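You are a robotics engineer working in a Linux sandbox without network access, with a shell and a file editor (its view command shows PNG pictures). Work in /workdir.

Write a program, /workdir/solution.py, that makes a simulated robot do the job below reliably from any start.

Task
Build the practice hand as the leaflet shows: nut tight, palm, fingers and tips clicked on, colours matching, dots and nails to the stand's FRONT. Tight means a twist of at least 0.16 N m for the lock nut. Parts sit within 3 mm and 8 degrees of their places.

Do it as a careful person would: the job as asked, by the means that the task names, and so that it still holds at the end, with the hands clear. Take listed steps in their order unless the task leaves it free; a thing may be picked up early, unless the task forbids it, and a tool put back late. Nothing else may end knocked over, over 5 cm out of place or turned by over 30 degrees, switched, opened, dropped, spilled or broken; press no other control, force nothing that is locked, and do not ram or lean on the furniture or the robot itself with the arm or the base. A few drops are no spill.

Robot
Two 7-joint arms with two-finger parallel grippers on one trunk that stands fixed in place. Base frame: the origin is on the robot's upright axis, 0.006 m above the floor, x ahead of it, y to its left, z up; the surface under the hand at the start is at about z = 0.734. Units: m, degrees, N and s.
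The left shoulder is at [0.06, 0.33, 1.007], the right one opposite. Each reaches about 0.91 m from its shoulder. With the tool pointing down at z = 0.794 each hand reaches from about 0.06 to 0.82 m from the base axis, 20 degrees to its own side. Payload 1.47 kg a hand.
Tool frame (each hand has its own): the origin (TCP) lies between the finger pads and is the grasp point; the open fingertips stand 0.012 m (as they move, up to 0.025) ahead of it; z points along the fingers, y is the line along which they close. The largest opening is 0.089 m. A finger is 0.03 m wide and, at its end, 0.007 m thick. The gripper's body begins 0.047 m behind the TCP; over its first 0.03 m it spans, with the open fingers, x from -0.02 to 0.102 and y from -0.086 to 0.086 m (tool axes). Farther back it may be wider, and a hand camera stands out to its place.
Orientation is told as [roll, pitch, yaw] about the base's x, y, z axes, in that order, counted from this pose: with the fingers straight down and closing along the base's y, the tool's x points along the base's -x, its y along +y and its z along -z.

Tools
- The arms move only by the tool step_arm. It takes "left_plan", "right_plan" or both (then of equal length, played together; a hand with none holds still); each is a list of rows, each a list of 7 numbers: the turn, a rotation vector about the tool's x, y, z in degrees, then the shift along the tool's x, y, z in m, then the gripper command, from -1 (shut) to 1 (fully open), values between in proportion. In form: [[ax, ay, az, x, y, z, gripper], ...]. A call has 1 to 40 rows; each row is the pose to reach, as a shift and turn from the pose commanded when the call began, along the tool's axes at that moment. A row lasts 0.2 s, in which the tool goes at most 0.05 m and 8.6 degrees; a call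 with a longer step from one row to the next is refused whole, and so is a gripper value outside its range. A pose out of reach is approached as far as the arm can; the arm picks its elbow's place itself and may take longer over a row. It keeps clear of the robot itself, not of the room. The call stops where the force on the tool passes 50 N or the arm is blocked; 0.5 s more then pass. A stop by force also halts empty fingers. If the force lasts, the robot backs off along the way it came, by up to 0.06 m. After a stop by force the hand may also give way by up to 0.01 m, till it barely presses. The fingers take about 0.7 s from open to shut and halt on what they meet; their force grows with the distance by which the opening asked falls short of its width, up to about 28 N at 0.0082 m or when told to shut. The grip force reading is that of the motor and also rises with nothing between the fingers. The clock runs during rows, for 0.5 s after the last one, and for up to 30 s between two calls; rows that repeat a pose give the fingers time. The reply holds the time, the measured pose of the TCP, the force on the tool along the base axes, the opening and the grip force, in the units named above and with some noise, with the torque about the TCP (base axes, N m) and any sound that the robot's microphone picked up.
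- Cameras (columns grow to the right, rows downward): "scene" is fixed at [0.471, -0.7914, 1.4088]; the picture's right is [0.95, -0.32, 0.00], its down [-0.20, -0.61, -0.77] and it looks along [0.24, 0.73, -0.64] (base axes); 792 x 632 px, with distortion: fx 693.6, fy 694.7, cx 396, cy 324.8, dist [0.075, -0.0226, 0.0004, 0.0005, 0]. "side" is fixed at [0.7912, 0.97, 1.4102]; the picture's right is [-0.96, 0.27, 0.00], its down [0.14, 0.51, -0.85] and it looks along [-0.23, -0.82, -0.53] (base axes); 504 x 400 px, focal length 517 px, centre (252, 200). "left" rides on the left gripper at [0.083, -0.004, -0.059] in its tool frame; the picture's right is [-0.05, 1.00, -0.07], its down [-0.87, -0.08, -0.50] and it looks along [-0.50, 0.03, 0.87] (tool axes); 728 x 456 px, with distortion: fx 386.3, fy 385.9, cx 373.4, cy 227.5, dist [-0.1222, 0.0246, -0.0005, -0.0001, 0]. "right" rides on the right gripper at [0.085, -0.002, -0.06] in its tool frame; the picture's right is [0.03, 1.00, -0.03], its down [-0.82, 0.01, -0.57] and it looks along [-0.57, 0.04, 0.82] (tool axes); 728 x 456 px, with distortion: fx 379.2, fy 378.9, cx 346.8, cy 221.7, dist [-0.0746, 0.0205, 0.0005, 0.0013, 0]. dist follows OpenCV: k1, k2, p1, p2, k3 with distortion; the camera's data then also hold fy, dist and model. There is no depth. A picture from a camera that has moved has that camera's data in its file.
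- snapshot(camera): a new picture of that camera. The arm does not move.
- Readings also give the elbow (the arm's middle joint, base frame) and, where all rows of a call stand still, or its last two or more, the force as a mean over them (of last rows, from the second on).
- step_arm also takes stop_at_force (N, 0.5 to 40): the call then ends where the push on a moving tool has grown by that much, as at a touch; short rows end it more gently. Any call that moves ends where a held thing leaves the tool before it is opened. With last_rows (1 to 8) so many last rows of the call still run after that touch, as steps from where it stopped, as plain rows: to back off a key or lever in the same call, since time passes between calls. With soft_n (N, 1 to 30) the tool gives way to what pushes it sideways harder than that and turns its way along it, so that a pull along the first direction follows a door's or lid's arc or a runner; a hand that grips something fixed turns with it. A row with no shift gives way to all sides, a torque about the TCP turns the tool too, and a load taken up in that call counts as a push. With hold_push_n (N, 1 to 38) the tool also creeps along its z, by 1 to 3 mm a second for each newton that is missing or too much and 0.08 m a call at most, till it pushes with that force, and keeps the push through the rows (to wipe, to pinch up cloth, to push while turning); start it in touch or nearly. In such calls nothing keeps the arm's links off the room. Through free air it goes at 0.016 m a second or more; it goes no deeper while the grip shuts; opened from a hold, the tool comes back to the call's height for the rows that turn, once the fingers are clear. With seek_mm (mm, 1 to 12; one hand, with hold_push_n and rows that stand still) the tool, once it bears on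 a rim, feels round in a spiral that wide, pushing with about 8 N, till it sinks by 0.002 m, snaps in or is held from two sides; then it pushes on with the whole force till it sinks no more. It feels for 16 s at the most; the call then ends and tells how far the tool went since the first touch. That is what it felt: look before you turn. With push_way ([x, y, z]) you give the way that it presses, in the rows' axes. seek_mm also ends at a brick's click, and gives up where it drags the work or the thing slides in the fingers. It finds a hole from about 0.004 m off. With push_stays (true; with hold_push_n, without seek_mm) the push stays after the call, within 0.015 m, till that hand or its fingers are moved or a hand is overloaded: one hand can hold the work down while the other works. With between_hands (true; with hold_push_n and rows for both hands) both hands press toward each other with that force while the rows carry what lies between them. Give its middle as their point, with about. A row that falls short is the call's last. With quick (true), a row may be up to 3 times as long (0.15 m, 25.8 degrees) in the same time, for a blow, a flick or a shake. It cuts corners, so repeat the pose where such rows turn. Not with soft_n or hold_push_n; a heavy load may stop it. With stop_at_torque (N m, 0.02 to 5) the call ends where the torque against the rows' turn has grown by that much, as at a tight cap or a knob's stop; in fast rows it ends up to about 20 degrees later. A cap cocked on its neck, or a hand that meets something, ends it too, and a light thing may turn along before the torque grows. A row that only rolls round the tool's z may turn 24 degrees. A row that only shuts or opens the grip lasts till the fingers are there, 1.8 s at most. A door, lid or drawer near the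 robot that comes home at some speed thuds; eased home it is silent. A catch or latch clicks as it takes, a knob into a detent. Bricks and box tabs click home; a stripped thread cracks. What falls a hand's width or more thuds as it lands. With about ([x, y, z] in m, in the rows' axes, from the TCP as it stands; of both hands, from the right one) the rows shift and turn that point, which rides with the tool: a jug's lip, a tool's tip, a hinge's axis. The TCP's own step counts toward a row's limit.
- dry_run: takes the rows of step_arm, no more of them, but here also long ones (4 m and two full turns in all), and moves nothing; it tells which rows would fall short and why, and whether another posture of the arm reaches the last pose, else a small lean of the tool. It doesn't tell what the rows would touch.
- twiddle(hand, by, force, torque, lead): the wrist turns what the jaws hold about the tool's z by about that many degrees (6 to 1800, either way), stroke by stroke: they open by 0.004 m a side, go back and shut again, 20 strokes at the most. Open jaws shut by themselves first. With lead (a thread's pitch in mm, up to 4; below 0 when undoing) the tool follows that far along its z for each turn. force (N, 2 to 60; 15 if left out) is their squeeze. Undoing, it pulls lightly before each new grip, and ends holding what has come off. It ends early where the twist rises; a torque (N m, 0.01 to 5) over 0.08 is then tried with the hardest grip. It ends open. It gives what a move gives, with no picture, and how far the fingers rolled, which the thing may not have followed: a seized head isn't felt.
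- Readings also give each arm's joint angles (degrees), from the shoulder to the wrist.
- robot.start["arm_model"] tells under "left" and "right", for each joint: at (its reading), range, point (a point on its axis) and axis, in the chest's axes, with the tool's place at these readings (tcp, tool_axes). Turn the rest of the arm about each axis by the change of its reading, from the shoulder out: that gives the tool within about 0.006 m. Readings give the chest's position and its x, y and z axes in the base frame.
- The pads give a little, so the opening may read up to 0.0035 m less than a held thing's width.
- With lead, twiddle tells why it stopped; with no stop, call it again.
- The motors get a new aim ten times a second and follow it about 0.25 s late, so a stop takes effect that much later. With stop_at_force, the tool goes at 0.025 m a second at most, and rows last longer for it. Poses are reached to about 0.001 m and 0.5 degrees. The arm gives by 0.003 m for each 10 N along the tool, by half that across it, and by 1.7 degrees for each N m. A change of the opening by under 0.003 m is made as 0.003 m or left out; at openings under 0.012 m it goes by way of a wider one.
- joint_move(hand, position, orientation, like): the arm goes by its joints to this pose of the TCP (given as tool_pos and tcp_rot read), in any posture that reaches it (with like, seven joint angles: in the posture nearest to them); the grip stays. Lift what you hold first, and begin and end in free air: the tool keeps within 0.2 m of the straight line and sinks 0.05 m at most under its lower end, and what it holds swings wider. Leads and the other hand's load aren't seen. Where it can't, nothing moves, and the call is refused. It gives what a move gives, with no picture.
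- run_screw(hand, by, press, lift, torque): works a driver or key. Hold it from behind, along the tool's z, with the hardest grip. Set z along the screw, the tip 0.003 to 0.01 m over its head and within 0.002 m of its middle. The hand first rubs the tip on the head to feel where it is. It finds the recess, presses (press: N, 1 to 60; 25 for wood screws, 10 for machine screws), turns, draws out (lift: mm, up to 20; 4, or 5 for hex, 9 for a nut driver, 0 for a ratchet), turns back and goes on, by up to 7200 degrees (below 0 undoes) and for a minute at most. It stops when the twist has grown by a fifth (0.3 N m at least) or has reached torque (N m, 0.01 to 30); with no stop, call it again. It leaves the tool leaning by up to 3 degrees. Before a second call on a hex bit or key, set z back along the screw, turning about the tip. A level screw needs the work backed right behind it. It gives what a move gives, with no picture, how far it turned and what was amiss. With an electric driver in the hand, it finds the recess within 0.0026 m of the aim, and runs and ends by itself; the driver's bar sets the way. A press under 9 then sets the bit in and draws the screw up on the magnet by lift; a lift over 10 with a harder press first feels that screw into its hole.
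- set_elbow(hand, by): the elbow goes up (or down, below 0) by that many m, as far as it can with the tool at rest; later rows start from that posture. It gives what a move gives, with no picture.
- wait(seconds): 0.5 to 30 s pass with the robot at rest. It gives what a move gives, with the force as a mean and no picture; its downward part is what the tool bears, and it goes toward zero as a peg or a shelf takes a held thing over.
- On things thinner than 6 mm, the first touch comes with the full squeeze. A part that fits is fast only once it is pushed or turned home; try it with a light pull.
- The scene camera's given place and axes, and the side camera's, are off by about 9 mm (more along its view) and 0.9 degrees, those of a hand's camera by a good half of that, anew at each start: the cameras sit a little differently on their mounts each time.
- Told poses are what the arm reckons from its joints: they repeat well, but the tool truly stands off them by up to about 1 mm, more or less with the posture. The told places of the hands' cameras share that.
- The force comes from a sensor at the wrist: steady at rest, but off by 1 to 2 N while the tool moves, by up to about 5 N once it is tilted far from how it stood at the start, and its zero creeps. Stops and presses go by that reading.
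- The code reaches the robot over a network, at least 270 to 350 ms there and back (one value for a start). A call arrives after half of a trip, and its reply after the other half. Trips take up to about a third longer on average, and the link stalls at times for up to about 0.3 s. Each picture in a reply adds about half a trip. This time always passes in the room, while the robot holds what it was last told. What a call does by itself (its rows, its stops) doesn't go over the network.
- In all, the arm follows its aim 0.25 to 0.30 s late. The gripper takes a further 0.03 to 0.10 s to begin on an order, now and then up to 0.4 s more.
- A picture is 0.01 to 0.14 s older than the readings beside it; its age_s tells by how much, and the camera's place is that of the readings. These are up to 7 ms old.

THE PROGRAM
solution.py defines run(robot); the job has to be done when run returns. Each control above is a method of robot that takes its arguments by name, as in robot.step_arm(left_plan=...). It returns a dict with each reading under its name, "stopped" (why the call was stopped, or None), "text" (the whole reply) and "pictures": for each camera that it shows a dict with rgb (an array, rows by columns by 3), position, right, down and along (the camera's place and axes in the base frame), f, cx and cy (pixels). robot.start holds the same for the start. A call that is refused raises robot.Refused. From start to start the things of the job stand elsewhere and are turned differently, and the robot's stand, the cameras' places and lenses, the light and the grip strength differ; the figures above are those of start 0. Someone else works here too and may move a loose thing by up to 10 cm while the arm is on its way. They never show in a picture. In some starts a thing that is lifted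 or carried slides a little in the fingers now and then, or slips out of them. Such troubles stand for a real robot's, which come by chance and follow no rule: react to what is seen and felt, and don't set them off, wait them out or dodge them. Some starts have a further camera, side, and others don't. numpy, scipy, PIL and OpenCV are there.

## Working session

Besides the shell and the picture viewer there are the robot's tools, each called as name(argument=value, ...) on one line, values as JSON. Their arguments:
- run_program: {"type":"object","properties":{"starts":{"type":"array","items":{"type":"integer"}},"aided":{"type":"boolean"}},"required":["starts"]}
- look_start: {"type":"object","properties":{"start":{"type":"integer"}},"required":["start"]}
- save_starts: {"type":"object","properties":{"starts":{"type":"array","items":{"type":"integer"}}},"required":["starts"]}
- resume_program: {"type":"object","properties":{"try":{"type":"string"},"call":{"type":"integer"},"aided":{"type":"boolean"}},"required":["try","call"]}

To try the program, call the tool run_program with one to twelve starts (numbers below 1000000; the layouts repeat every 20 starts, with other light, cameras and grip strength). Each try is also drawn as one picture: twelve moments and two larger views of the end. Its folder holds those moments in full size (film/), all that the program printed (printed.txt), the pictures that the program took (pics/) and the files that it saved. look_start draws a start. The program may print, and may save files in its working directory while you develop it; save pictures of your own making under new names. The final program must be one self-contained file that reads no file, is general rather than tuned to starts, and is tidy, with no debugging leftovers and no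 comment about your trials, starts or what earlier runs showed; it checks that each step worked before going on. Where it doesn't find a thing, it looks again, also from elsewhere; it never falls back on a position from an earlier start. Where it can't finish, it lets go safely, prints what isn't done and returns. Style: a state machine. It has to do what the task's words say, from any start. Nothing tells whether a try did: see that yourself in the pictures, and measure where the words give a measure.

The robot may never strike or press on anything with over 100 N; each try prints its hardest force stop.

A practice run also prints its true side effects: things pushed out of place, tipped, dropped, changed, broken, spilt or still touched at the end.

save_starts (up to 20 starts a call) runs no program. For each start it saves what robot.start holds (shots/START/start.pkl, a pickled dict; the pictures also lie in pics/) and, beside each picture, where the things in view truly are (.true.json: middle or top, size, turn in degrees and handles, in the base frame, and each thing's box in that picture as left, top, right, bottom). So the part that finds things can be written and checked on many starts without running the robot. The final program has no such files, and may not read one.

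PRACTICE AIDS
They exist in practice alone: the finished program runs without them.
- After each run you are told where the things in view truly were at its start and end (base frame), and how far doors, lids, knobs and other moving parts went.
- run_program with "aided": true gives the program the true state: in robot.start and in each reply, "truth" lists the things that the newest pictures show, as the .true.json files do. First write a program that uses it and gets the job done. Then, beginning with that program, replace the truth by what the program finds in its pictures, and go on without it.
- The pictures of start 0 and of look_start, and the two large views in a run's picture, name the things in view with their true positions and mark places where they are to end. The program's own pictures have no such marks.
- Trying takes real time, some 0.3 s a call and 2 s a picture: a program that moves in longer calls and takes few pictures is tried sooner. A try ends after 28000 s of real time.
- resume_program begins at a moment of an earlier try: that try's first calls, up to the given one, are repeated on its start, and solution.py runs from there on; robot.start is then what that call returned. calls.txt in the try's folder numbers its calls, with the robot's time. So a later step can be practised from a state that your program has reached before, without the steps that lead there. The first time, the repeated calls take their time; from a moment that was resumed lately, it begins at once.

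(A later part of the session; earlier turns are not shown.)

```bash
cd /workdir; cat src/n_*.py src/o_*.py
```

```text
# ---------------------------------------------------------------- looking

# The views of one side of the table: how far out, the azimuth and slope of the sight line, and the camera's roll.
SURVEY = ((0.0, -15, 52, 0), (0.4, -70, 58, 0), (1.0, -10, 65, 0), (1.0, 0, 90, -70), (0.6, 75, 66, -100), (0.0, 0, 90, 40))
SIDE = {"left": 1, "right": -1}


class Eyes:
    """Takes the hand cameras to where they can see, and keeps what is known of the parts up to date."""

    def __init__(self, mover):
        self.mover, self.rig, self.bench = mover, mover.rig, mover.bench
        self.cameras = Cameras(mover.rig)

    def visit(self, hand, options):
        """Goes to the first of some postures that can be reached. Tells whether there was one."""
        for posture, _ in options:
            if posture is not None and (route := self.mover.route(hand, posture)):
                self.mover.travel(hand, posture, route)
                return True
        return False

    def snap(self, hand):
        self.rig.settle()
        return self.cameras.snap(hand)

    def sweep(self, offset):
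        """Views of the whole table from both hands."""
        views = []
        for hand, side in SIDE.items():
            self.mover.park(OTHER[hand])
            for out, azimuth, slope, roll in SURVEY:
                target = np.array([690, 90 + side * (60 + 270 * out), 750]) + offset
                outward = unit((target - self.rig.arms[hand].shoulder) * [1, 1, 0])
                ways = [unit(downward(side * azimuth, slope) + lean * outward) for lean in (0, 0.2, 0.5, 1)]
                rolls = side * roll + np.array([-15, 0, 15])
                if self.visit(hand, (self.mover.viewpoint(hand, target, way, 325 / -way[2], rolls) for way in ways)):
                    views.append(self.snap(hand))
        return views

    def first_survey(self, views):
        """Finds the board, the stand and the parts, and by them where the cameras truly sit."""
        calibration, board = Calibration(self.cameras, views), find_board(views)
        if board is None:
            raise Trouble("the board is not to be seen")
        board, = calibration.adjust([(BOARD, board)], (6, 4, 3, 2))
        self.bench.board = self.bench.stand = board
        for hand in HANDS:
            self.cameras.greys[hand][:] = balance([view for view in views if view.hand == hand], board)
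        Finder(self.bench, views).find(self.bench.parts)
        sure = [part for part in self.bench.parts if part.pose is not None and self.match(part, views_of(views, part.centre)) > 0.5]
        board, *poses = calibration.adjust([(BOARD, board)] + [(part.shape, part.pose) for part in sure], (3, 2))
        self.bench.board = self.bench.stand = board
        for part, T in zip(sure, poses):
            part.pose = T

    def survey(self, offset):
        """Looks the whole table over for the stand and all loose parts."""
        views = self.sweep(offset)
        if self.bench.board is None:
            return self.first_survey(views)
        if not self.bench.surveyed:
            stand = find_stand(views, self.bench.built(), self.bench.stand)
            if stand is None:
                raise Trouble("the stand is not to be seen")
            self.bench.move_stand(stand)
        loose = [part for part in self.bench.parts if part.stage is Stage.LOOSE]
        for part in loose:
            part.pose = None
        Finder(self.bench, views).find(loose)

    def match(self, part, views):
        return quality(part.shape, part.pose, views, self.bench.things([part]))

    def close_views(self, target, distance):
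        """Views of a place from two sides."""
        hand = min(HANDS, key=lambda h: norm(target - self.rig.arms[h].shoulder))
        self.mover.park(OTHER[hand])
        azimuth, views = heading(target - self.rig.arms[hand].shoulder), []
        for side in (1, -1):
            options = (self.mover.viewpoint(hand, target, downward(azimuth + side * turned, slope), distance * scale)
                       for scale in (1, 1.3) for turned, slope in ((50, 48), (30, 48), (60, 65), (20, 65), (15, 35)))
            if self.visit(hand, (option for option in options if option[0] is not None and self.sees(hand, option[0], target))):
                views.append(self.snap(hand))
        return views

    def sees(self, hand, posture, target):
        """Whether no other thing hides a place from a hand's camera in a posture."""
        eye = (self.rig.arms[hand].forward(posture)[0] @ self.cameras.mounts[hand])[:3, 3]
        return not any(solid.crossed(apply(inv(T), [target]), apply(inv(T), eye), 6)[0]
                       for shape, T in self.bench.things() if shape.distance(apply(inv(T), [target])) > 7
                       for solid in shape.solids)

    def search(self, part):
        """Looks for a lost part where it was last seen: on its seat, if that is near, and all around."""
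        place, seat = part.last_seen.copy(), self.bench.seat(part)
        if norm(place[:2] - seat[:2, 3]) < 60:
            fit, T = self.on_seat(part, self.close_views(apply(seat, part.shape.middle), 220))
            if fit > GOOD_FIT:
                part.pose, part.stage = T, Stage.MOUNTED
                return
        place[2] = self.bench.ground(place)
        Finder(self.bench, self.close_views(place, 320)).find([part])
        part.last_seen = None

    def inspect(self, part):
        """Looks closely where a part is thought to be. If another lies there, the two were mixed up."""
        place = part.centre
        views = self.close_views(place, 160 + part.shape.radius)
        before = {p: p.pose for p in self.bench.parts if p is not part and part.parent and p.parent and p.stage is Stage.LOOSE}
        place[2] = self.bench.ground(place)
        part.lose()
        Finder(self.bench, views).assign([part, *before], [place])
        if part.pose is None:
            part.pose = next((T for p, T in before.items() if p.pose is not T), None)
            raise Trouble(f"the {part.name} is not where it seemed to be")

    def confirm(self, part, hand):
        """Makes sure that a part still lies before a hand, and corrects its pose."""
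        views, others = [self.snap(hand)], self.bench.things([part])
        upright = part.pose[2, 2] > 0.9
        part.pose = refine(part.shape, part.pose, views, (0.5, 0.5, 4, 1, 1, 0.4) if upright else (4, 0.7, 3, 1, 1, 0.4), others,
                           (8, 5, 3, 2), pose(frame(Z, X if upright else part.pose[:3, 2])))
        if self.match(part, views) < 0.2:
            part.lose()
            raise Trouble(f"the {part.name} is no longer where it was")

    def held(self):
        """The shapes and poses of what the hands hold."""
        return [(hold.part.shape, self.mover.held_pose(hand)) for hand, hold in self.mover.holds.items() if hold]

    def sight_held(self, hand, views=None, tool=None):
        """Measures how a part sits in the jaws."""
        hold, views = self.mover.holds[hand], views or [self.snap(hand)]
        tool, shape, others = self.rig.tool(hand) if tool is None else tool, hold.part.shape, self.bench.things()
        T = tool @ hold.pose
        axes = pose(frame(T[:3, 2], tool[:3, 1]))
        spread = (2, 1, 6 * shape.keyed, 0.3, 1.2, 1.2) if len(views) == 1 else (3, 2, 6 * shape.keyed, 1, 2, 2)
        rolls = (0, -20, 20) if shape is PALM or shape.keyed and len(views) > 1 else (0,)
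        fits = [refine(shape, T @ pose(rot(2, roll)), views, spread, others, (7, 5, 3, 2), axes) for roll in rolls]
        fits.append(refine(shape, T, views, spread, others, (20, 14, 9, 5, 3, 2), axes))
        merits = np.array([quality(shape, fit, views, others) for fit in fits])
        merits[1:] *= 0.9
        hold.pose = inv(tool) @ fits[merits.argmax()]
        return merits.max()

    def watch(self, hand, part):
        """Brings a hand's camera before the stand, where it sees a part's seat."""
        target = apply(self.bench.seat(part), part.travel * Z)
        front = heading(self.bench.stand[:3, 1])
        busy = self.rig.tool(OTHER[hand])
        own = target - apply(busy, self.cameras.mounts[OTHER[hand]][:3, 3])
        ways = [downward(front + azimuth, slope) for azimuth in range(-60, 61, 20) for slope in (12, 25)]
        ways.sort(key=lambda way: abs(way @ unit(own)) + 0.3 * SIDE[hand] * way[1] + 0.01 * abs(heading(way) - front))
        return self.visit(hand, (self.mover.viewpoint(hand, target, way, distance, (-30, 0, 30, 180))
                                 for distance in (215, 260) for way in ways))

    def track(self, views, part):
        """Corrects the stand's pose, which may shift as a part is put on."""
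        built, others = self.bench.built(), self.bench.loose() + (self.held() or [(part.shape, self.bench.seat(part))])
        spread = (0, 0, 3 if built.marks else 0.3, 2, 2, 0)
        for reaches in ((6, 4, 2), (24, 16, 10, 6, 4, 2)):
            T = refine(built, self.bench.stand, views, spread, others, reaches)
            if support(built, T, views, others) > 0.3:
                return self.bench.move_stand(T)
        self.bench.surveyed = False
        raise Trouble("the stand is not where it was")

    def anchor(self, view, part):
        """Shifts a view's camera so that it shows the peg for a part just where that is thought to be."""
        shape, T = (part.parent.shape, part.parent.pose) if part.parent else (STAND, self.bench.stand)
        others = [thing for thing in self.bench.things() if thing[0] is not shape] + self.held()
        top = apply(part.seat, part.travel * Z)
        seen = refine(shape, T, [view], (0.7, 0.7, 0, 0.7, 0.7, 0.5), others, (6, 4, 3, 2), pivot=top)
        view.pose = shift(apply(T, top) - apply(seen, top)) @ view.pose

    def aim(self, hands):
        """The tool's pose that puts the part in the first hand on its seat, as the hands' cameras see the two."""
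        hand, part = hands[0], self.mover.holds[hands[0]].part
        views = [self.snap(h) for h in hands]
        if len(views) > 1:
            self.track(views, part)
        for view in views:
            self.anchor(view, part)
        tool = views[0].pose @ inv(self.cameras.mounts[hand])
        self.sight_held(hand, views, tool)
        return self.rig.tool(hand) @ inv(tool) @ self.mover.tool_for(hand, self.bench.seat(part), not part.shape.keyed)

    def on_seat(self, part, views):
        """How well some views show a part on or just over its seat, and in which pose."""
        self.track(views, part)
        for view in views:
            self.anchor(view, part)
        seat, others = self.bench.seat(part), self.bench.things([part])
        fits = [refine(part.shape, seat @ shift(height * Z), views, (2, 2, 4 * part.shape.keyed, 1, 1, 2), others, (7, 5, 3, 2))
                for height in (0, 0.7 * part.proud)]
        return max(((quality(part.shape, T, views, others), T) for T in fits), key=itemgetter(0))

    def review(self, part, hands=()):
        """How far a part stands off its seat, seen from where some hands are or else from close by."""
        fit, T = self.on_seat(part, [self.snap(hand) for hand in hands]) if len(hands) > 1 else (0, None)
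        if fit < GOOD_FIT:
            fit, T = self.on_seat(part, self.close_views(part.centre, 220))
        if fit < 0.6 * GOOD_FIT:
            part.lose()
            raise Trouble(f"the {part.name} is not on its seat")
        part.pose = T
        return apart(self.bench.seat(part), T)


# ---------------------------------------------------------------- handling

TOUCH = 5.0
PUSHES = (10, 16, 22, 28, 34, 40, 42)
TIGHT = 0.27  # N m; well over the 0.16 that is asked for


class Hands:
    """Picks parts up, sets them down and puts them on."""

    def __init__(self, eyes):
        self.eyes, self.mover, self.rig, self.bench = eyes, eyes.mover, eyes.rig, eyes.bench
        self.unloaded = np.zeros(3)

    def feel_to(self, hand, *goals, pace=5.0, force=TOUCH):
        """Moves on till the last goal or a touch. Returns how far short of the goal the tool is."""
        self.rig.glide(hand, *goals, pace=pace, stop_at_force=force)
        self.mover.check_hold(hand)
        return apart(self.rig.tool(hand), goals[-1])[0]

    def to_height(self, hand, height, **options):
        tool = self.rig.tool(hand)
        return self.feel_to(hand, shift((height - tool[2, 3]) * Z) @ tool, **options)

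    def tare(self, hand):
        self.unloaded, self.rig.clicks = self.rig.force(hand), 0

    def bear(self, hand, push, point):
        """Bears straight down at a point with a force, and yields sideways. Returns the push then felt."""
        self.rig.lean(hand, self.rig.force(hand) - self.unloaded - push * Z, point)
        self.mover.check_hold(hand)
        return self.rig.force(hand)[2] - self.unloaded[2]

    def close_on(self, hand, part, T, grasp):
        """Goes in from before a part, which has the pose T, and grips it."""
        goal = T @ grasp.pose
        before = goal @ shift((8 - grasp.back) * Z)
        if self.feel_to(hand, before, goal @ shift(-4 * Z)) < 3 and self.feel_to(hand, goal, pace=1.5) < 3:
            self.tare(hand)
            self.rig.jaws(hand, 0)
        width = self.rig.opening(hand)
        if not 0.85 * grasp.width - 3 < width < grasp.width + 2:
            self.rig.jaws(hand, grasp.width + PICK_SPARE)
            self.feel_to(hand, before)
            raise Trouble(f"the jaws missed the {part.name}")
        held = inv(self.rig.tool(hand)) @ T
        held = about(turn_onto(held[:3, :3] @ grasp.pose[:3, 1], Y), np.zeros(3)) @ held
        held[1, 3] -= (held @ grasp.pose)[1, 3]
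        self.mover.holds[hand], part.pose, part.stage = Hold(part, held, width), None, Stage.LOOSE

    def take(self, part, move):
        self.mover.park(OTHER[move.hand])
        self.rig.jaws(move.hand, move.grasp.width + PICK_SPARE)
        self.mover.travel(move.hand, move.posture)
        self.eyes.confirm(part, move.hand)
        self.close_on(move.hand, part, part.pose, move.grasp)

    def pick(self, part, move):
        self.take(part, move)
        self.to_height(move.hand, self.rig.tool(move.hand)[2, 3] + LIFT, force=10)
        self.eyes.sight_held(move.hand)

    def release(self, hand):
        """Lets go of a part and backs off. Returns the part's pose."""
        hold, tool = self.mover.holds[hand], self.rig.tool(hand)
        corners = apply(hold.pose, hold.part.shape.corners)
        self.rig.jaws(hand, hold.width + RELEASE_SPARE + 1)
        self.mover.holds[hand] = None
        self.feel_to(hand, tool @ shift((corners[:, 2].min() - fingertip(hold.width) - 18) * Z), force=10)
        return tool @ hold.pose

    def carry_over(self, hand, site):
        """Brings a part above a site."""
        goal = site.pose @ inv(self.mover.holds[hand].pose)
        posture = self.mover.posture(hand, shift(site.rise * Z) @ goal, goal)[0]
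        if posture is None:
            raise Trouble("the part has turned in the jaws")
        self.mover.travel(hand, posture)
        self.eyes.sight_held(hand)

    def set_down(self, hand, site):
        part = self.mover.holds[hand].part
        self.carry_over(hand, site)
        goal = self.mover.tool_for(hand, site.pose, True)
        if self.feel_to(hand, shift(25 * Z) @ goal, shift(4 * Z) @ goal) > 3:
            raise Trouble(f"something is under the {part.name}")
        self.feel_to(hand, shift(-2.5 * Z) @ goal, pace=0.6, force=2.5)
        part.pose = self.release(hand)

    def withdraw(self, hand):
        """Lifts a hand clear of the work, and lays down what it holds."""
        hold, tool = self.mover.holds[hand], self.rig.tool(hand)
        near_stand = norm((tool - self.bench.stand)[:2, 3]) < 130
        height = self.bench.summit() + 90 if near_stand and hold else self.bench.board[2, 3] + 130
        if tool[2, 3] < height - 5:
            self.to_height(hand, height, force=10)
        if hold:
            self.mover.park(OTHER[hand])
            self.set_down(hand, resting_site(self.mover, hand))

    def let_go(self, hand):
        """Lowers what a hand still holds till it touches, and leaves it there."""
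        if self.mover.holds[hand]:
            self.to_height(hand, self.bench.board[2, 3], pace=2)
            self.release(hand)
            self.withdraw(hand)

    def hand_over(self, plan):
        giver, taker, grasp = plan.move.hand, plan.takeover.hand, plan.takeover.grasp
        hold = self.mover.holds[giver]
        self.mover.travel(giver, plan.meeting)
        self.rig.jaws(taker, grasp.width + 2 * PICK_SPARE)
        self.mover.travel(taker, plan.takeover.posture)
        self.mover.check_hold(giver)
        self.eyes.sight_held(giver, [self.eyes.snap(hand) for hand in HANDS])
        self.close_on(taker, hold.part, self.mover.held_pose(giver), grasp)
        self.release(giver)
        self.mover.park(giver)
        self.mover.check_hold(taker)

    def put_on(self, hand, site):
        """Slides the part in a hand onto its peg or rod. Returns the hands whose cameras see it there."""
        part = self.mover.holds[hand].part
        self.carry_over(hand, site)
        goal = self.mover.tool_for(hand, self.bench.seat(part), not part.shape.keyed)
        self.feel_to(hand, shift(site.rise * Z) @ goal, shift((part.travel + 7) * Z) @ goal)
        onlookers = [hand, OTHER[hand]][:1 + self.eyes.watch(OTHER[hand], part)]
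        for tries in (0, 1, 7, 16):
            self.mover.check_hold(hand)
            goal = self.eyes.aim(onlookers)
            if apart(goal, self.rig.tool(hand))[1] > 35 or self.feel_to(hand, shift((part.travel + 3) * Z) @ goal, pace=2) > 3:
                raise Trouble(f"the {part.name} can't be lined up in this grip")
            if any(self.slide_on(hand, goal, k) for k in range(tries)):
                return onlookers
        raise Trouble(f"the {part.name} doesn't go on")

    def slide_on(self, hand, goal, k):
        """Lowers a part at the k-th point of a spiral round the aim. Where it meets the rim it is lifted again."""
        hold = self.mover.holds[hand]
        part, seat = hold.part, (goal @ hold.pose)[:3, 3]
        if k:
            aside = rot(2, 137.5 * k) @ [0.7 * np.sqrt(k), 0, part.travel + 2.5]
            self.feel_to(hand, shift(aside) @ about(rot(2, (0, 5, -5)[k % 3] * part.shape.keyed), seat) @ goal, pace=1.5)
        self.tare(hand)
        for _ in range(3):
            self.to_height(hand, goal[2, 3] - 2, pace=0.6 if part.shape.keyed else 1.2, force=4)
            touched = self.rig.tool(hand)[2, 3]
            self.bear(hand, 7, seat)
            if self.rig.tool(hand)[2, 3] < goal[2, 3] + part.proud:
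                return True
            if self.rig.tool(hand)[2, 3] > touched - 0.7:
                break
        self.to_height(hand, goal[2, 3] + part.travel + 2.5, pace=1.5, force=15)
        return False

    def push_home(self, part):
        """Pushes a part down on its seat, a keyed one harder and harder till it clicks, and lets go of it."""
        if part.stage is Stage.MOUNTED:
            self.take(part, Planner(self.mover, part).on_its_seat())
        hand = next(hand for hand in HANDS if self.mover.holds[hand])
        seat, lowest = self.bench.seat(part)[:3, 3], self.rig.tool(hand)[2, 3] - part.proud - 2
        for push in PUSHES:
            self.bear(hand, push, seat)
            if self.rig.clicks or not part.shape.keyed or self.rig.tool(hand)[2, 3] < lowest:
                break
        fast = self.rig.clicks or not part.shape.keyed or any(self.bear(hand, -3.5, seat) < -2.2 for _ in range(3))
        self.bear(hand, 0.5, seat)
        part.pose, part.stage = self.bench.seat(part), Stage.MOUNTED
        self.release(hand)
        if not fast:
            raise Trouble(f"the {part.name} did not click home")

    def strokes(self, seat):
        """Ways to turn the nut at any height: the cost, the hand, its first posture, the tool's first pose and the turn."""
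        for hand, tilt, span in itertools.product(HANDS, (-25, -15, -5, 5, 15, 25), (90, 150)):
            arm, R = self.rig.arms[hand], rot(1, tilt) @ TOOL_DOWN
            low_corner = R @ [-16 * np.sign(R[2, 0]), 0, fingertip(NUT_WIDTH)]
            tool = seat @ pose(R, 3 * Z - low_corner * [0.3, 0, 1])
            middle = min(range(0, 360, 5), key=lambda yaw: arm.stretch(about(rot(2, yaw), seat[:3, 3]) @ tool))
            arc = [about(rot(2, middle + yaw), seat[:3, 3]) @ tool for yaw in np.linspace(span / 2, -span / 2 - 15, 11)]
            posture, cost = self.mover.posture(hand, arc[0] @ shift(-45 * Z), *arc)
            yield cost - span / 20 + max(max(map(arm.stretch, arc)) - 600, 0) / 15, hand, posture, arc[0], span

    def stroke(self, hand, arc, axis):
        """Grips the nut and turns it along an arc; where it resists, on in small steps. Returns the twist it bears."""
        self.tare(hand)
        free = self.rig.torque(hand, axis)[2]
        self.rig.jaws(hand, 0)
        if abs(self.rig.opening(hand) - NUT_WIDTH) > 4:
            raise Trouble("the jaws missed the nut")
        holding_down = shift(-8 * GIVE * arc[0][2, :3])
        self.rig.glide(hand, *[T @ holding_down for T in arc], stop_at_torque=0.3)
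        for _ in range(8):
            if not 0.11 < free - self.rig.torque(hand, axis)[2] < TIGHT:
                break
            self.bear(hand, 10, axis)
            tool = self.rig.tool(hand)
            self.rig.play(hand, [inv(tool) @ about(rot(2, -2), axis) @ tool] * 3)
        return free - self.rig.torque(hand, axis)[2]

    def tighten(self, nut):
        """Screws the nut down stroke by stroke, pressing the stand to the board meanwhile."""
        seat = self.bench.seat(nut)
        for hand in HANDS:
            if self.mover.holds[hand]:
                nut.pose, nut.stage = self.release(hand), Stage.MOUNTED
        _, hand, posture, start, span = min(self.strokes(seat), key=itemgetter(0))
        if posture is None:
            raise Trouble("the nut is out of reach")
        self.mover.park(OTHER[hand])
        self.rig.jaws(hand, NUT_WIDTH + PICK_SPARE)
        self.mover.travel(hand, posture)
        if self.feel_to(hand, start) > 3:
            raise Trouble("the jaws don't get round the nut")
        arc = [about(rot(2, -a), seat[:3, 3]) @ shift(-PITCH * a / 360 * Z) @ start for a in np.arange(0, span + 1, 7.5)]
        for _ in range(3200 // span):
            try:
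                twist = self.stroke(hand, arc, seat[:3, 3])
            finally:
                self.rig.jaws(hand, NUT_WIDTH + 8)
            if twist > 0.15:
                break
            self.rig.glide(hand, *arc[np.argmin([apart(T, self.rig.tool(hand))[1] for T in arc])::-1])
        self.feel_to(hand, self.rig.tool(hand) @ shift(-45 * Z), force=10)
        nut.pose = seat
        if twist < 0.8 * TIGHT:
            raise Trouble("the nut is not tight")
```

```bash
cd /workdir; cat src/e_*.py src/f_*.py src/k_*.py
```

```text
# ---------------------------------------------------------------- pictures

# Each colour's ranges of hue, saturation and lightness, reckoned from the board's grey.
COLOURS = {"skin": ((-64, -24), (0.17, 0.5), (-0.4, 2)), "brass": ((-95, -60), (0.45, 3), (-0.9, 2)),
           "black": ((-180, 180), (-1, 0.08), (-4, -0.33)), "white": ((-180, 180), (-1, 0.14), (0.2, 2)),
           "steel": ((-180, 180), (-1, 0.1), (-4, 2)), "hole": ((-180, 180), (-1, 3), (-4, -0.3)),
           "red": ((-22, 8), (0.55, 3), (-0.9, 0.25)), "pink": ((3, 26), (0.3, 0.75), (0.0, 2)),
           "purple": ((38, 70), (0.2, 3), (-1.2, 0.5)), "teal": ((155, 215), (0.12, 3), (-1.2, 0.6)),
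           "yellow": ((-95, -66), (0.42, 3), (-0.5, 2))}


def within(value, low, high, soft):
    """1 inside a range, falling to 0 over soft beyond it."""
    return np.clip(1 + np.minimum(value - low, high - value) / soft, 0, 1)


class View:
    """One picture with its camera."""

    def __init__(self, picture, hand=None, joints=None):
        self.hand, self.joints, self.tool = hand, joints, None
        self.rgb = np.ascontiguousarray(picture["rgb"], np.uint8)
        self.smooth = cv2.GaussianBlur(self.rgb.astype(np.float32), (0, 0), 0.7)
        self.size = np.array(self.rgb.shape[1::-1])
        self.focal = np.array([picture["f"], picture.get("fy", picture["f"])])
        self.centre = np.array([picture["cx"], picture["cy"]]) - 0.5
        self.dist = np.array(picture.get("dist", np.zeros(5)), float)
        axes = np.c_[picture["right"], picture["down"], picture["along"]]
        self.told = pose(Rotation.from_matrix(axes).as_matrix(), np.array(picture["position"]) * 1e3)
        self.pose = self.told
        self.grey = np.ones(3)
        self.blockers, self.maps = [], {}

    def project(self, points, base=WORLD):
        c = apply(inv(self.pose) @ base, points)
        depth = np.maximum(c[..., 2], 1.0)
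        x, y = np.clip(c[..., 0] / depth, -2.5, 2.5), np.clip(c[..., 1] / depth, -2.5, 2.5)
        k1, k2, p1, p2, k3 = self.dist
        r = np.minimum(x * x + y * y, 2.5)
        gain = 1 + r * (k1 + r * (k2 + r * k3)) + 2 * (p1 * y + p2 * x)
        return np.stack([x * gain + p2 * r, y * gain + p1 * r], -1) * self.focal + self.centre

    def rays(self, pixels):
        """The directions of pixels, in the camera's axes."""
        flat = ((np.asarray(pixels, float) - self.centre) / self.focal).reshape(-1, 1, 2)
        flat = cv2.undistortPointsIter(flat, np.eye(3), self.dist, None, None, (3, 30, 1e-8))
        return unit(np.c_[flat[:, 0], np.ones(len(flat))])

    def inside(self, pixels, border=3):
        return ((pixels > border) & (pixels < self.size - 1 - border)).all(-1)

    def shows(self, points, others=(), margin=1.0):
        """Which of the points are in the picture and behind no gripper or other thing."""
        shown = self.inside(self.project(points))
        eye, middle = self.pose[:3, 3], points.mean(0)
        spread = norm(points - middle).max() + margin
        for shape, T in (*self.blockers, *others):
            back = inv(T)
            here, at, local = apply(back, eye), apply(back, middle), apply(back, points)
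            way = unit(at - here)
            for solid in shape.solids:
                off = solid.middle - here
                if off @ off - (off @ way) ** 2 < (solid.radius + spread) ** 2:
                    shown &= ~solid.crossed(local, here, margin)
        return shown

    def covered(self, things, margin):
        """A mask of the pixels that things cover, widened by a margin in pixels."""
        mask = np.zeros(self.rgb.shape[:2], np.uint8)
        for shape, T in things:
            for solid in shape.solids:
                if apply(inv(self.pose) @ T, solid.corners)[:, 2].min() > 2:
                    hull = cv2.convexHull(self.project(solid.corners, T).round().astype(np.int32))
                    cv2.fillConvexPoly(mask, hull, 1)
                    cv2.polylines(mask, [hull], True, 1, 2 * margin + 1)
        return mask

    @cached_property
    def free(self):
        return self.covered(self.blockers, 4) == 0

    def sample(self, pixels):
        """The colours at pixels, scaled so that the board's grey is 1."""
        flat = pixels.astype(np.float32).reshape(len(pixels), -1, 2)
        colours = cv2.remap(self.smooth, flat, None, cv2.INTER_LINEAR, borderMode=cv2.BORDER_REPLICATE)
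        return colours.reshape(pixels.shape[:-1] + (3,)) / np.float32(self.grey)

    @cached_property
    def tones(self):
        """Each pixel's redness, blueness and lightness, as logarithms."""
        red, green, blue = cv2.split(np.log(self.smooth / np.float32(self.grey) + np.float32(0.05)))
        return cv2.merge([red - green, blue - green, np.maximum(red, np.maximum(green, blue))])

    def likeness(self, colour):
        """How well each pixel matches a colour, from 0 to 1."""
        if colour not in self.maps:
            (hue_low, hue_high), saturations, lightnesses = COLOURS[colour]
            redness, blueness, lightness = cv2.split(self.tones)
            saturation, hue = cv2.cartToPolar(redness, blueness, angleInDegrees=True)
            middle = (hue_low + hue_high) / 2
            self.maps[colour] = (within(middle + wrap(hue - middle), hue_low, hue_high, 10)
                                 * within(saturation, *saturations, max(0.06, 0.3 * saturations[0]))
                                 * within(lightness, *lightnesses, 0.2)).astype(np.float16)
        return self.maps[colour]


# ---------------------------------------------------------------- fitting shapes to pictures

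CONTRAST = np.array([[0.33, 0.33, 0.33], [1, -1, 0], [0.5, 0.5, -1]], np.float32).T


def outline(shape, T, view, others=()):
    """The visible points of a shape's outlines, in its own axes, and their normals in the picture."""
    eye, found = apply(inv(T), view.pose[:3, 3]), [np.zeros((0, 5))]
    for piece in shape.solids + shape.marks:
        flat = isinstance(piece, Mark)
        if piece.colour is None or flat and unit(eye - piece.middle) @ piece.normal < piece.steep:
            continue
        pixels = view.project(piece.corners, T)
        first = cv2.convexHull(pixels.astype(np.float32), returnPoints=False)[:, 0]
        second = np.roll(first, -1)
        sides = pixels[second] - pixels[first]
        run = np.r_[0, np.cumsum(norm(sides) + 1e-6)]
        count = int(min(run[-1] / 2.5, 150)) + 1
        at = (np.arange(count) + 0.5) / count * run[-1]
        k = np.searchsorted(run, at) - 1
        t = ((at - run[k]) / (run[k + 1] - run[k]))[:, None]
        points = piece.corners[first[k]] * (1 - t) + piece.corners[second[k]] * t
        hidden = np.zeros(count, bool)
        for solid in shape.solids:
            if solid is not piece and not (flat and solid.distance(piece.middle) < 0.6):
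                hidden |= solid.crossed(points, eye, -0.3 if flat else 0.3, behind=solid.colour == piece.colour)
        found.append(np.c_[points, unit(sides[k][:, ::-1] * [1, -1])][~hidden])
    found = np.vstack(found)
    if len(found):
        found = found[view.shows(apply(T, found[:, :3]), others)]
    return found[:, :3], found[:, 3:]


def edges(view, pixels, normals, reach):
    """How far along each normal the nearest strong edge lies, and how clear it is (0 to 1)."""
    steps = np.arange(-reach - 1.5, reach + 1.6, 0.5)
    line = pixels[:, None] + normals[:, None] * steps[:, None]
    along = (normals[:, ::-1] * [1, -1])[:, None]
    profile = (view.sample(line - along) + view.sample(line) + view.sample(line + along)) @ CONTRAST / 3
    slope, steps = norm(profile[:, 4:] - profile[:, :-4]), steps[3:-3]
    before, here, after = slope[:, :-2], slope[:, 1:-1], slope[:, 2:]
    merit = (here >= before) * (here > after) * here * np.exp(-0.85 * (steps / reach) ** 2)
    best = np.arange(len(merit)), merit.argmax(1)
    a, b, c = before[best], here[best], after[best]
    offset = steps[best[1]] + 0.25 * np.clip((a - c) / np.minimum(a - 2 * b + c, -1e-9), -1, 1)
    return offset, np.clip((b - 0.04) / 0.15, 0, 1) * (merit[best] > 0)


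def robust_step(slopes, offsets, trust, reach, spread, moved):
    """The least-squares step that explains the offsets, heeding no outliers and straying little from the start."""
    prior, step = 1 / np.maximum(spread, 1e-3) ** 2, np.zeros(len(moved))
    for scale in np.array([0.6, 0.4, 0.25, 0.25]) * reach:
        weighted = slopes.T * (trust / (1 + ((offsets - slopes @ step) / scale) ** 2))
        step = np.linalg.solve(weighted @ slopes + np.diag(prior), weighted @ offsets - prior * moved)
    return step


def refine(shape, T, views, spread, others=(), reaches=(6, 4, 3, 2, 2), axes=WORLD, pivot=None):
    """The pose near T that lays a shape's outlines on the pictures' edges.

    spread tells how far T may be off: three angles about the pivot and three lengths, along the given axes.
    """
    moved = np.zeros(6)
    centre = pose(axes[:3, :3], apply(T, shape.middle if pivot is None else pivot))

    def placed(x):
        return centre @ pose(turn(x[:3]), x[3:]) @ inv(centre) @ T

    for reach in reaches:
        now, nearby = placed(moved), [placed(moved + d) for d in 0.01 * np.eye(6)]
        rows = [np.zeros((0, 8))]
        for view in views:
            points, normals = outline(shape, now, view, others)
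            if len(points) > 3:
                pixels = view.project(points, now)
                slopes = [((view.project(points, P) - pixels) * normals).sum(1) * 100 for P in nearby]
                rows.append(np.column_stack([*slopes, *edges(view, pixels, normals, reach)]))
        rows = np.vstack(rows)
        moved += robust_step(rows[:, :6], rows[:, 6], 0.5 * rows[:, 7], reach, spread, moved)
    return placed(moved)


def support(shape, T, views, others=()):
    """The share of a shape's visible outlines that lies on edges of the pictures."""
    hits = [np.zeros(6)]
    for view in views:
        points, normals = outline(shape, T, view, others)
        if len(points):
            offset, clear = edges(view, view.project(points, T), normals, 4)
            slack = 0.7 + 0.4 * view.focal[0] / norm(T[:3, 3] - view.pose[:3, 3])
            hits.append(clear * np.exp(-0.5 * (offset / slack) ** 2))
    return np.concatenate(hits).mean()


# ---------------------------------------------------------------- finding the parts

WORK_X, WORK_Y = (-440, 510), (-185, 215)
GOOD_FIT = 0.3
STRESS = {"skin": 1, "brass": 1, "black": 1, "white": 1.5, "hole": 1.5}


def balance(views, board):
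    """The board's grey as one camera sees it."""
    places = apply(board, grid(range(-370, 371, 10), range(-115, 136, 10)))
    return np.median(np.vstack([np.multiply(colours[shown], view.grey) for view in views
                                for colours, shown in [colours_at(view, places)]]), 0)


def plainness(view, board):
    """How much each pixel looks like the bare board or table that lies behind it, from 0 to 1."""
    if "plain" not in view.maps:
        around = apply(board, np.r_[box(range(-400, 480, 8), (-160, -150, 170, 185), (-8,)), box((410, 440, 470), range(-150, 180, 8), (-8,))])
        colours, shown = colours_at(view, around)
        red, green, blue = np.log(np.median(colours[shown], 0) + 0.05) if shown.sum() > 8 else np.zeros(3)
        on_board = np.zeros(view.rgb.shape[:2], np.uint8)
        pixels = view.project(grid(np.linspace(*BOARD_X, 40), np.linspace(*BOARD_Y, 15)), board)
        for cell in np.stack([pixels[:-1, :-1], pixels[1:, :-1], pixels[1:, 1:], pixels[:-1, 1:]], 2).reshape(-1, 4, 2):
            if view.inside(cell, -150).all():
                cv2.fillConvexPoly(on_board, cell.astype(np.int32), 1)
        table = (within(norm(view.tones[..., :2] - [red - green, blue - green]), 0, 0.04, 0.08)
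                 * within(view.tones[..., 2] - red, -9, 0.1, 0.25))
        grey = within(norm(view.tones[..., :2]), 0, 0.04, 0.05) * within(view.tones[..., 2], -0.2, 0.15, 0.15)
        view.maps["plain"] = np.where(cv2.erode(on_board, None), grey, np.maximum(table, grey)).astype(np.float16)
    return view.maps["plain"]


def spot_pixels(shape, colour, poses, view):
    """Where a shape's spots of one colour show in a view for each pose, and the area that each shows."""
    points, normals, seen = shape.spots[colour]
    R, p = poses[:, :3, :3], poses[:, None, :3, 3]
    eye = unit(((view.pose[:3, 3] - p) @ R)[:, 0] - shape.middle)
    areas = np.maximum(eye @ normals.T - 0.15 * norm(normals), 0) * seen[(eye @ BEARINGS.T).argmax(1)]
    return view.project(points @ R.transpose(0, 2, 1) + p), areas


def agreement(shape, T, views, others=()):
    """For each colour of a shape: the area that the views show in this colour, and the area that they should."""
    tally = {colour: np.zeros(2) for colour in shape.spots}
    for view, colour in itertools.product(views, shape.spots):
        (pixels,), (areas,) = spot_pixels(shape, colour, T[None], view)
        shown = view.shows(apply(T, shape.spots[colour][0]), others)
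        u, v = pixels[shown].round().astype(int).T
        areas = areas[shown] * (view.focal[0] / norm(T[:3, 3] - view.pose[:3, 3])) ** 2
        tally[colour] += areas @ view.likeness(colour)[v, u], areas.sum()
    return tally


def quality(shape, T, views, others=()):
    """How well a shape in a pose matches the edges and the colours of the views, from 0 to 1."""
    right, due = np.array(list(agreement(shape, T, views, others).values())).T
    weight = due / (due + 0.04 * due.sum() + 1)
    return support(shape, T, views, others) * (weight @ (right / (due + 1))) / (weight.sum() + 1e-6)


def views_of(views, point, most=5):
    """The nearest of the views that show a point."""
    shown = [view for view in views if view.shows(point[None], margin=3)[0] and view.inside(view.project(point), 12)]
    return sorted(shown, key=lambda view: norm(view.pose[:3, 3] - point))[:most]


class Finder:
    """Looks for parts that rest on the board or the table, in a set of views."""

    def __init__(self, bench, views):
        self.bench, self.views = bench, views
        self.things, self.maps = [], {}

    def evidence(self, view, colour):
        """What each pixel says for (up to 1) or against (down to -1) something new of a colour."""
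        if (view, colour) not in self.maps:
            like, plain = view.likeness(colour).astype(np.float32), plainness(view, self.bench.board).astype(np.float32)
            evidence = like * (1 - 0.95 * plain) - (1 - like) * (0.4 + 0.4 * plain)
            evidence[view.covered(self.things, 1) > 0] = -0.05
            evidence[~view.free] = evidence[[0, -1]] = evidence[:, [0, -1]] = 0
            self.maps[view, colour] = evidence
        return self.maps[view, colour]

    def lookup(self, view, colour, pixels):
        u, v = (np.clip(pixels[..., k] + 0.5, 0, view.size[k] - 1).astype(np.int32) for k in (0, 1))
        return self.evidence(view, colour)[v, u]

    def clues(self, colour, heights, blur, most):
        """The places on the ground over which the views agree on seeing a colour."""
        places = apply(self.bench.board, grid(np.arange(*WORK_X, 2), np.arange(*WORK_Y, 2)))
        places[..., 2] = self.bench.ground(places)
        merit = np.full(places.shape[:2], -1.0)
        for height in heights:
            total, count = 0, 0.7
            for view in self.views:
                said = self.lookup(view, colour, view.project(places + height * Z))
                weight = (said != 0) * np.minimum((350 / norm(places - view.pose[:3, 3])) ** 3, 1.5)
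                total, count = total + weight * np.maximum(said, -0.15), count + weight
            merit = np.maximum(merit, ndimage.gaussian_filter(total / count, blur / 2))
        peaks = (merit == ndimage.maximum_filter(merit, 11 + int(blur))) & (merit > 0.06)
        return list(places[peaks][np.argsort(-merit[peaks])[:most]])

    def guesses(self, shape, place):
        """Unlike resting poses near a place, each with the area that speaks for it and that area's share."""
        yaws = np.arange(0, 360, 15)
        turns = np.vstack([rot(2, yaws if shape.keyed or tilt == 90 else [0]) @ rot(0, tilt) @ rot(2, roll)
                           for tilt, roll in shape.rests])
        poses = pose(turns, place - turns @ shape.middle * [1, 1, 0] - (turns[:, 2] @ shape.corners.T).min(1)[:, None] * Z)
        steps = grid(*[np.linspace(-1, 1, 9)] * 2).reshape(-1, 3)
        steps = steps[norm(steps) < 1.1] * (9 + 0.25 * shape.radius)
        merit, ideal = np.zeros((len(poses), len(steps))), np.ones(len(poses))
        views = views_of(self.views, place + 10 * Z, 4)
        for view, colour in itertools.product(views, shape.spots):
            pixels, areas = spot_pixels(shape, colour, poses, view)
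            which, spot = np.nonzero(areas)
            moves = (view.project(place + steps + 10 * Z) - view.project(place + 10 * Z)).astype(np.float32)
            said = self.lookup(view, colour, pixels[which, spot, None].astype(np.float32) + moves)
            shares = csr_matrix((areas[which, spot], (which, np.arange(len(which)))), (len(poses), len(which)))
            merit += STRESS.get(colour, 4) / len(views) * (shares @ said)
            ideal += STRESS.get(colour, 4) / len(views) * (shares @ (said[:, len(steps) // 2] != 0))
        poses[:, :3, 3] += steps[merit.argmax(1)]
        merit, kept = merit.max(1), []
        share = merit / ideal
        for k in np.argsort(-merit / np.sqrt(ideal)):
            alike = (poses[k, :3, :3] * poses[kept, :3, :3]).sum(1)[:, 0 if shape is PALM else 2:].min(1)
            if (alike < (0.3 if share.max() > 0.5 else 0.8)).all():
                kept.append(k)
        return [(merit[k], share[k], poses[k]) for k in kept]

    def leanings(self, shape, T):
        """A guess as it is and, where it lies across the board's edge, also leaning on that."""
        yield T
        corners = apply(T, shape.corners)
        ground = self.bench.ground(corners)
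        if np.ptp(ground) > 0:
            slope = np.linalg.lstsq(corners[:, :2] - corners[:, :2].mean(0), ground - ground.mean())[0]
            T = about(turn_onto(Z, np.r_[-unit(slope) * min(norm(slope), 0.25), 1]), corners.mean(0)) @ T
            corners = apply(T, shape.corners)
        gap = (corners[:, 2] - self.bench.ground(corners)).min()
        if np.ptp(ground) > 0 or abs(gap) > 2:
            yield shift(-gap * Z) @ T

    def polish(self, shape, T):
        """A guess fitted to the edges, and its quality."""
        views = views_of(self.views, apply(T, shape.middle))
        spread, reach = (7, 7, 12, 4, 4, 3), 2 + shape.radius // 6
        T = refine(shape, T, views[:3], spread, self.things, (reach, 1 + reach // 2))
        if quality(shape, T, views[:3], self.things) < 0.5 * GOOD_FIT:
            return 0, T
        T = refine(shape, T, views, spread, self.things, (4, 3, 2))
        return quality(shape, T, views, self.things), T

    def places_for(self, parts):
        shape = parts[0].shape
        if parts[0].parent is None:
            return self.clues(shape.solids[0].colour, (10,) if shape.height < 20 else (20, 40), 12, 4)
        places = self.clues("skin", (9,), 4, len(parts) + 4)
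        for part in parts:
            for solid in part.shape.solids:
                if solid.colour not in STRESS:
                    places += [p for p in self.clues(solid.colour, (3, 9, 15), 1.5, 2)
                               if all(norm(p - known) > 17 for known in places)]
        return places

    def assign(self, parts, places=None):
        """Gives each of some similar parts the pose that suits it best, no two in one place."""
        self.things, self.maps = self.bench.things(), {}
        heaps, table = [], {}
        for place in places or self.places_for(parts):
            guesses = [self.guesses(part.shape, place) for part in parts]
            top_merit, top_share = np.max([guess[:2] for found in guesses for guess in found], 0)
            for row, (part, found) in enumerate(zip(parts, guesses)):
                for merit, share, guess in found:
                    if merit < 0.4 * top_merit or share < max(0.72 * top_share - 0.05, 0.03):
                        continue
                    fit, T = max((self.polish(part.shape, T) for T in self.leanings(part.shape, guess)), key=itemgetter(0))
                    centre = apply(T, part.shape.middle)[:2]
                    heap = next((k for k, known in enumerate(heaps) if norm(known - centre) < 15), len(heaps))
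                    if fit > table.get((row, heap), (GOOD_FIT,))[0]:
                        heaps[heap:heap + 1], table[row, heap] = [centre], (fit, T)
        fits = np.array([[table.get((row, heap), (0,))[0] for heap in range(len(heaps))] for row in range(len(parts))])
        for row, heap in zip(*linear_sum_assignment(-fits ** 2)):
            if fits[row, heap]:
                parts[row].pose = table[row, heap][1]

    def find(self, parts):
        """Finds what it can of the parts, the large ones first."""
        for shape in (PALM, SLEEVE, COLLAR, NUT):
            for part in parts:
                if part.shape is shape:
                    self.assign([part])
        small = [part for part in parts if part.parent]
        if small:
            self.assign(small)
```

```bash
cd /workdir; cat dev/p1.py dev/fake.py dev/rp.py dev/resume.py dev/ed.py dev/c1.py; sed -n 1,200p src/j_find.py
```

```text
from data import *
def desc(m,T):
    G=m.grasp.pose;W=T@G
    return f"{m.hand[0]} m{m.grasp.merit:.2f} th{angle_between(G[:3,2],-Z)*np.sign(G[2,0]+1e-9):.0f} ph{wrap(heading(G[:3,1])-90):.0f} c{m.cost:.1f} e{np.degrees(np.arccos(-(m.goal.pose@G)[2,2])):.0f}"
for run in RUNS:
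    n=int(run.split('start')[1])
    if len(sys.argv)>1 and str(n) not in sys.argv[1:]: continue
    kit=make_kit();rig=Rig(Replay(n));bench=Bench(kit);bench.board=pickle.load(open(f'cal{n}.pkl','rb'))[2];bench.stand=bench.board;mover=Mover(rig,bench)
    rig.reading=dict(rig.reading)
    for h in HANDS: rig.reading[h+'_joint angles']=mover.homes[h]
    for p,T in zip(kit,pickle.load(open(f'found{n}.pkl','rb'))): p.pose=T
    print('==',n,bench.board[:3,3].round())
    for p in kit:
        s=''
        if p.pose is not None:
          s=f'{p.name} {p.centre[:2].round()} t{angle_between(p.pose[:3,2],Z):.0f}:'
          for k in range(4):
            t=time.time()
            try: plan=Planner(mover,p).plan()
            except Trouble as e: s+=' FAIL';break
            s+=f' [{desc(plan.move,p.pose)} {time.time()-t:.0f}s]'
            if plan.takeover: s+=' HO '+desc(plan.takeover,p.pose)
            if plan.seats or plan.takeover: break
            p.pose=plan.move.goal.pose
          print(s,flush=True)
        p.pose=bench.seat(p);p.stage=Stage.CHECKED
import sys,pickle,time;sys.path.insert(0,'/workdir')
import solution as S
from solution import *
np.set_printoptions(precision=1,suppress=True,linewidth=170)
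class Fake:
    class Refused(Exception): pass
    def __init__(s,n,verbose=False):
        s.start=pickle.load(open(f'/workdir/shots/{n}/start.pkl','rb'));s.r=dict(s.start,stopped=None);s.v=verbose;s.n=0
    def joint_move(s,hand,position,orientation,like):
        s.r=dict(s.r);s.r[hand+'_tool_pos']=position;s.r[hand+'_tcp_rot']=orientation;s.r[hand+'_joint angles']=like;s.n+=1
        if s.v: print('   jm',hand,np.array(position)*1e3,np.round(like))
        return s.r
if __name__=='__main__':
    for n in list(range(30))+[40,41,42,60,61]:
        f=Fake(n,n==0);rig=Rig(f);m=Mover(rig,Bench([]));t=time.time()
        try:
          for h in HANDS: m.park(h)
        except Trouble as e: print(e,rig.joints(h),m.gauge(h)(rig.joints(h)),rig.tool('left')[:3,3],rig.tool('right')[:3,3])
        print(n,f.n,round(time.time()-t,2))
        if n==0:
          for h in HANDS:
            for q,lean in survey_postures(m,h):
                print(lean); m.travel(h,q)
            m.park(h)
from data import *
class Stub(Replay):
    def __init__(s,run):
        n=int(run.split('start')[1]);f=run+'/start.pkl'
        s.start=pickle.load(open(f if os.path.exists(f) else f'/workdir/shots/{n}/start.pkl','rb'))
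def rdir(run): return run if '/' in run else '/workdir/runs/%03d_start%s'%(int(run.split('_')[0]),run.split('_')[1])
def rec(run,k): return pickle.load(open(f'{rdir(run)}/v{k:04d}.pkl','rb'))
def ids(run): return sorted(int(f[-8:-4]) for f in glob.glob(rdir(run)+'/v0*.pkl')+glob.glob(rdir(run)+'/v1*.pkl')+glob.glob(rdir(run)+'/v2*.pkl'))
def getview(run,k):
    r=rec(run,k);v=View(dict(r['pic'],rgb=cv2.imdecode(r['pic']['rgb'],1)),r['hand'],r['joints']);v.pose,v.tool,v.grey=r['pose'],r['tool'],r['grey']
    v.blockers=[(gripper_shape(round(r['openings'][h]),h!=v.hand),r['tools'][h]) for h in HANDS];v.rec=r;v.id=k
    return v
def state(run,k):
    r=rec(run,k);rig=Rig(Stub(rdir(run)));kit=make_kit();bench=Bench(kit);mover=Mover(rig,bench);eyes=Eyes(mover)
    rig.reading=r['reading'];bench.board=r['board'];bench.stand=r.get('stand',r['board']);eyes.cameras.mounts=r['mounts'];K={p.name:p for p in kit}
    for h in HANDS:
        rig.arms[h].zeros=r['zeros'][h];x=r['holds'][h];mover.holds[h]=x and Hold(K[x[0]],*x[1:])
    for p,(T,f) in zip(kit,r['parts']): p.pose,p.stage=T,Stage(f if 'stand' in r else 1+3*f)
    return eyes,K,{n:r['truth'].get(m) for n,m in NAMES.items()}
def M(ims,cols,labels=None): mont(ims,cols,'/workdir/v/m.png',labels=labels)


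# ---- dev resume
class _Proxy:
    def __init__(s, robot, start): s._r, s.start = robot, start
    def __getattr__(s, k): return getattr(s._r, k)
def resumed(robot, run, k):
    d = '/workdir/runs/%03d_start%s' % (int(run.split('_')[0]), run.split('_')[1])
    r = _pk.load(open(f'{d}/v{k:04d}.pkl', 'rb'))
    job = Job(_Proxy(robot, _pk.load(open(d + '/start.pkl', 'rb')))); rig = job.mover.rig
    rig.reading = robot.start; job.bench.board = r['board']; job.bench.stand = r.get('stand', r['board']); job.eyes.cameras.mounts = r['mounts']; K = {p.name: p for p in job.bench.parts}
    for h in HANDS:
        rig.arms[h].zeros = r['zeros'][h]; x = r['holds'][h]; job.mover.holds[h] = x and Hold(K[x[0]], *x[1:])
        rig.asked[h] = 0 if x else rig.opening(h); rig.commanded[h] = rig.told(h)
        job.eyes.cameras.greys[h][:] = r['greys'][h] if 'greys' in r else r['grey']
    for p, (T, f) in zip(job.bench.parts, r['parts']): p.pose, p.stage = T, Stage(f if 'stand' in r else 1 + 3 * f)
    job.bench.surveyed = True; _S['truth'] = r['truth']; _S['n'] = k
    return job, K
def sub(f,a,b,n=1):
    f='/workdir/'+f;s=open(f).read(); assert a in s,(f,a); open(f,'w').write(s.replace(a,b,n))
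from rp import *
def calls(run):
    f=open(rdir(run)+'/calls.pkl','rb')
    while True:
        try: yield pickle.load(f)
        except EOFError: return
def told(r,h): return pose(Rotation.from_euler('xyz',r[h+'_tcp_rot'],degrees=True).as_matrix()@TOOL_DOWN,np.array(r[h+'_tool_pos'])*1e3)
if __name__=='__main__':
  cmd={}
  for n,c,a,r in calls(sys.argv[1]):
    if c=='joint_move': h=a['hand'];cmd[h]=told({h+'_tcp_rot':a['orientation'],h+'_tool_pos':a['position']},h);d=''
    elif c=='step_arm':
        h='left' if 'left_plan' in a else 'right';row=np.array(a[h+'_plan'][-1]);d=cmd[h][:3,:3]@row[3:6]*1e3;cmd[h]=cmd[h]@pose(turn(row[:3]),row[3:6]*1e3)
    if int(sys.argv[2])<n<int(sys.argv[3]): print(n,c[:4],h[0],told(r,h)[:3,3]-cmd[h][:3,3],turn_of(told(r,h)@inv(cmd[h])),d,bool(r['stopped']))
# ---------------------------------------------------------------- finding the stand

YAWS = np.arange(-180, 180, 0.5)


def grid(xs, ys, z=0.0):
    return np.stack(np.meshgrid(xs, ys, [z]), -1)[:, :, 0].astype(float)


def colours_at(view, points):
    """The colours that a view has at points, and which of them it really shows."""
    pixels = view.project(points)
    at = np.clip(pixels, 0, view.size - 1).astype(int)
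    return view.sample(pixels), view.inside(pixels) & view.free[at[..., 1], at[..., 0]]


def dark_discs(views):
    """Likely places of the stand's foot: a dull dark disc within a duller, brighter ring."""
    radius = norm(grid(*[np.arange(-100, 101, 5)] * 2))
    masks = [m.astype(np.float32) / m.sum() for m in ((radius > 30) & (radius < 57), (radius > 68) & (radius < 95))]
    places = np.array([grid(np.arange(350, 1050, 5), np.arange(-600, 700, 5), z) for z in range(730, 795, 8)])
    total, count = np.zeros(places.shape[:3]), np.full(places.shape[:3], 2.0)
    for view, (k, level) in itertools.product(views, enumerate(places)):
        colours, shown = colours_at(view, level)
        light = np.log(colours + 0.05)
        disc, around = (cv2.filter2D(np.dstack([value * shown, shown]), -1, mask)
                        for value, mask in zip((light.max(-1), np.minimum(light.min(-1), 0.2)), masks))
        weight = np.minimum(disc[..., 1], around[..., 1]) > 0.7
        total[k] += weight * (around[..., 0] / (around[..., 1] + 1e-3) - disc[..., 0] / (disc[..., 1] + 1e-3))
        count[k] += weight
    merit = total / count
    peaks = merit == ndimage.maximum_filter(merit, (19, 21, 21))
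    return places[peaks][np.argsort(-merit[peaks])[:4]] - 9 * Z


def lettering(views, foot):
    """For each of the YAWS of the stand, how much the views show of the word FRONT where it would then be."""
    word = np.zeros(len(YAWS))
    for view in views:
        colours, shown = colours_at(view, foot + box(range(-18, 19), (-48, -45, -42), (FOOT_TOP,)) @ rot(2, -YAWS))
        word += abs(np.diff(colours[..., 1].reshape(len(YAWS), -1, 3), axis=1)).mean((1, 2)) * shown.all(1)
    return word


def board_yaw(views, foot):
    """The turn at which the board's rim best follows the pictures, with the word FRONT ahead of the rod."""
    xs, ys = np.arange(-360, 361, 30), np.arange(-110, 131, 30)
    rim = np.array([np.r_[box(xs, np.add(BOARD_Y, (-d, d)), (0,)), box(np.add(BOARD_X, (-d, d)), ys, (0,))] for d in (-9, 9)])
    merit, word = np.zeros(len(YAWS)), lettering(views, foot)
    for view in views:
        colours, shown = colours_at(view, foot + np.einsum("aij,bkj->abki", rot(2, YAWS), rim))
        merit += (np.minimum(norm((colours[:, 0] - colours[:, 1]) @ CONTRAST), 0.3) * shown.all(1)).sum(1)
    return YAWS[np.argmax(merit * (word >= np.roll(word, len(YAWS) // 2)))]


def find_board(views):
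    """The pose of the board, with its origin under the stand's rod, or None."""
    for foot in dark_discs(views):
        T = refine(STAND, shift(foot), views, (0, 0, 0, 9, 9, 9), reaches=(12, 8, 5))
        T = pose(rot(2, board_yaw(views, T[:3, 3])), T[:3, 3])
        T = refine(BOARD, T, views, (0, 0, 2, 5, 5, 5), reaches=(8, 5, 3, 2, 2))
        if min(support(BOARD, T, views), support(STAND, T, views)) > 0.35:
            return T
    return None


def find_stand(views, built, last):
    """The pose of the stand, with what is built on it, after it has left its last pose; or None."""
    for foot in dark_discs(views):
        T = refine(STAND, pose(last[:3, :3], [*foot[:2], last[2, 3]]), views, (0, 0, 0, 9, 9, 0), reaches=(12, 8, 5, 3))
        yaw = YAWS[ndimage.gaussian_filter1d(lettering(views, T[:3, 3]), 12, mode="wrap").argmax()]
        if abs(wrap(yaw - heading(last[:3, 0]))) > 4:
            T = pose(rot(2, yaw), T[:3, 3])
        fits = [refine(built, T @ pose(rot(2, turned)), views, (0, 0, 3, 2, 2, 0), reaches=(6, 3, 2))
                for turned in ((0, -12, 12, -24, 24) if built.marks else (0,))]
        merit, T = max(((support(built, T, views), T) for T in fits), key=itemgetter(0))
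        if merit > 0.3:
            return T
    return None
```

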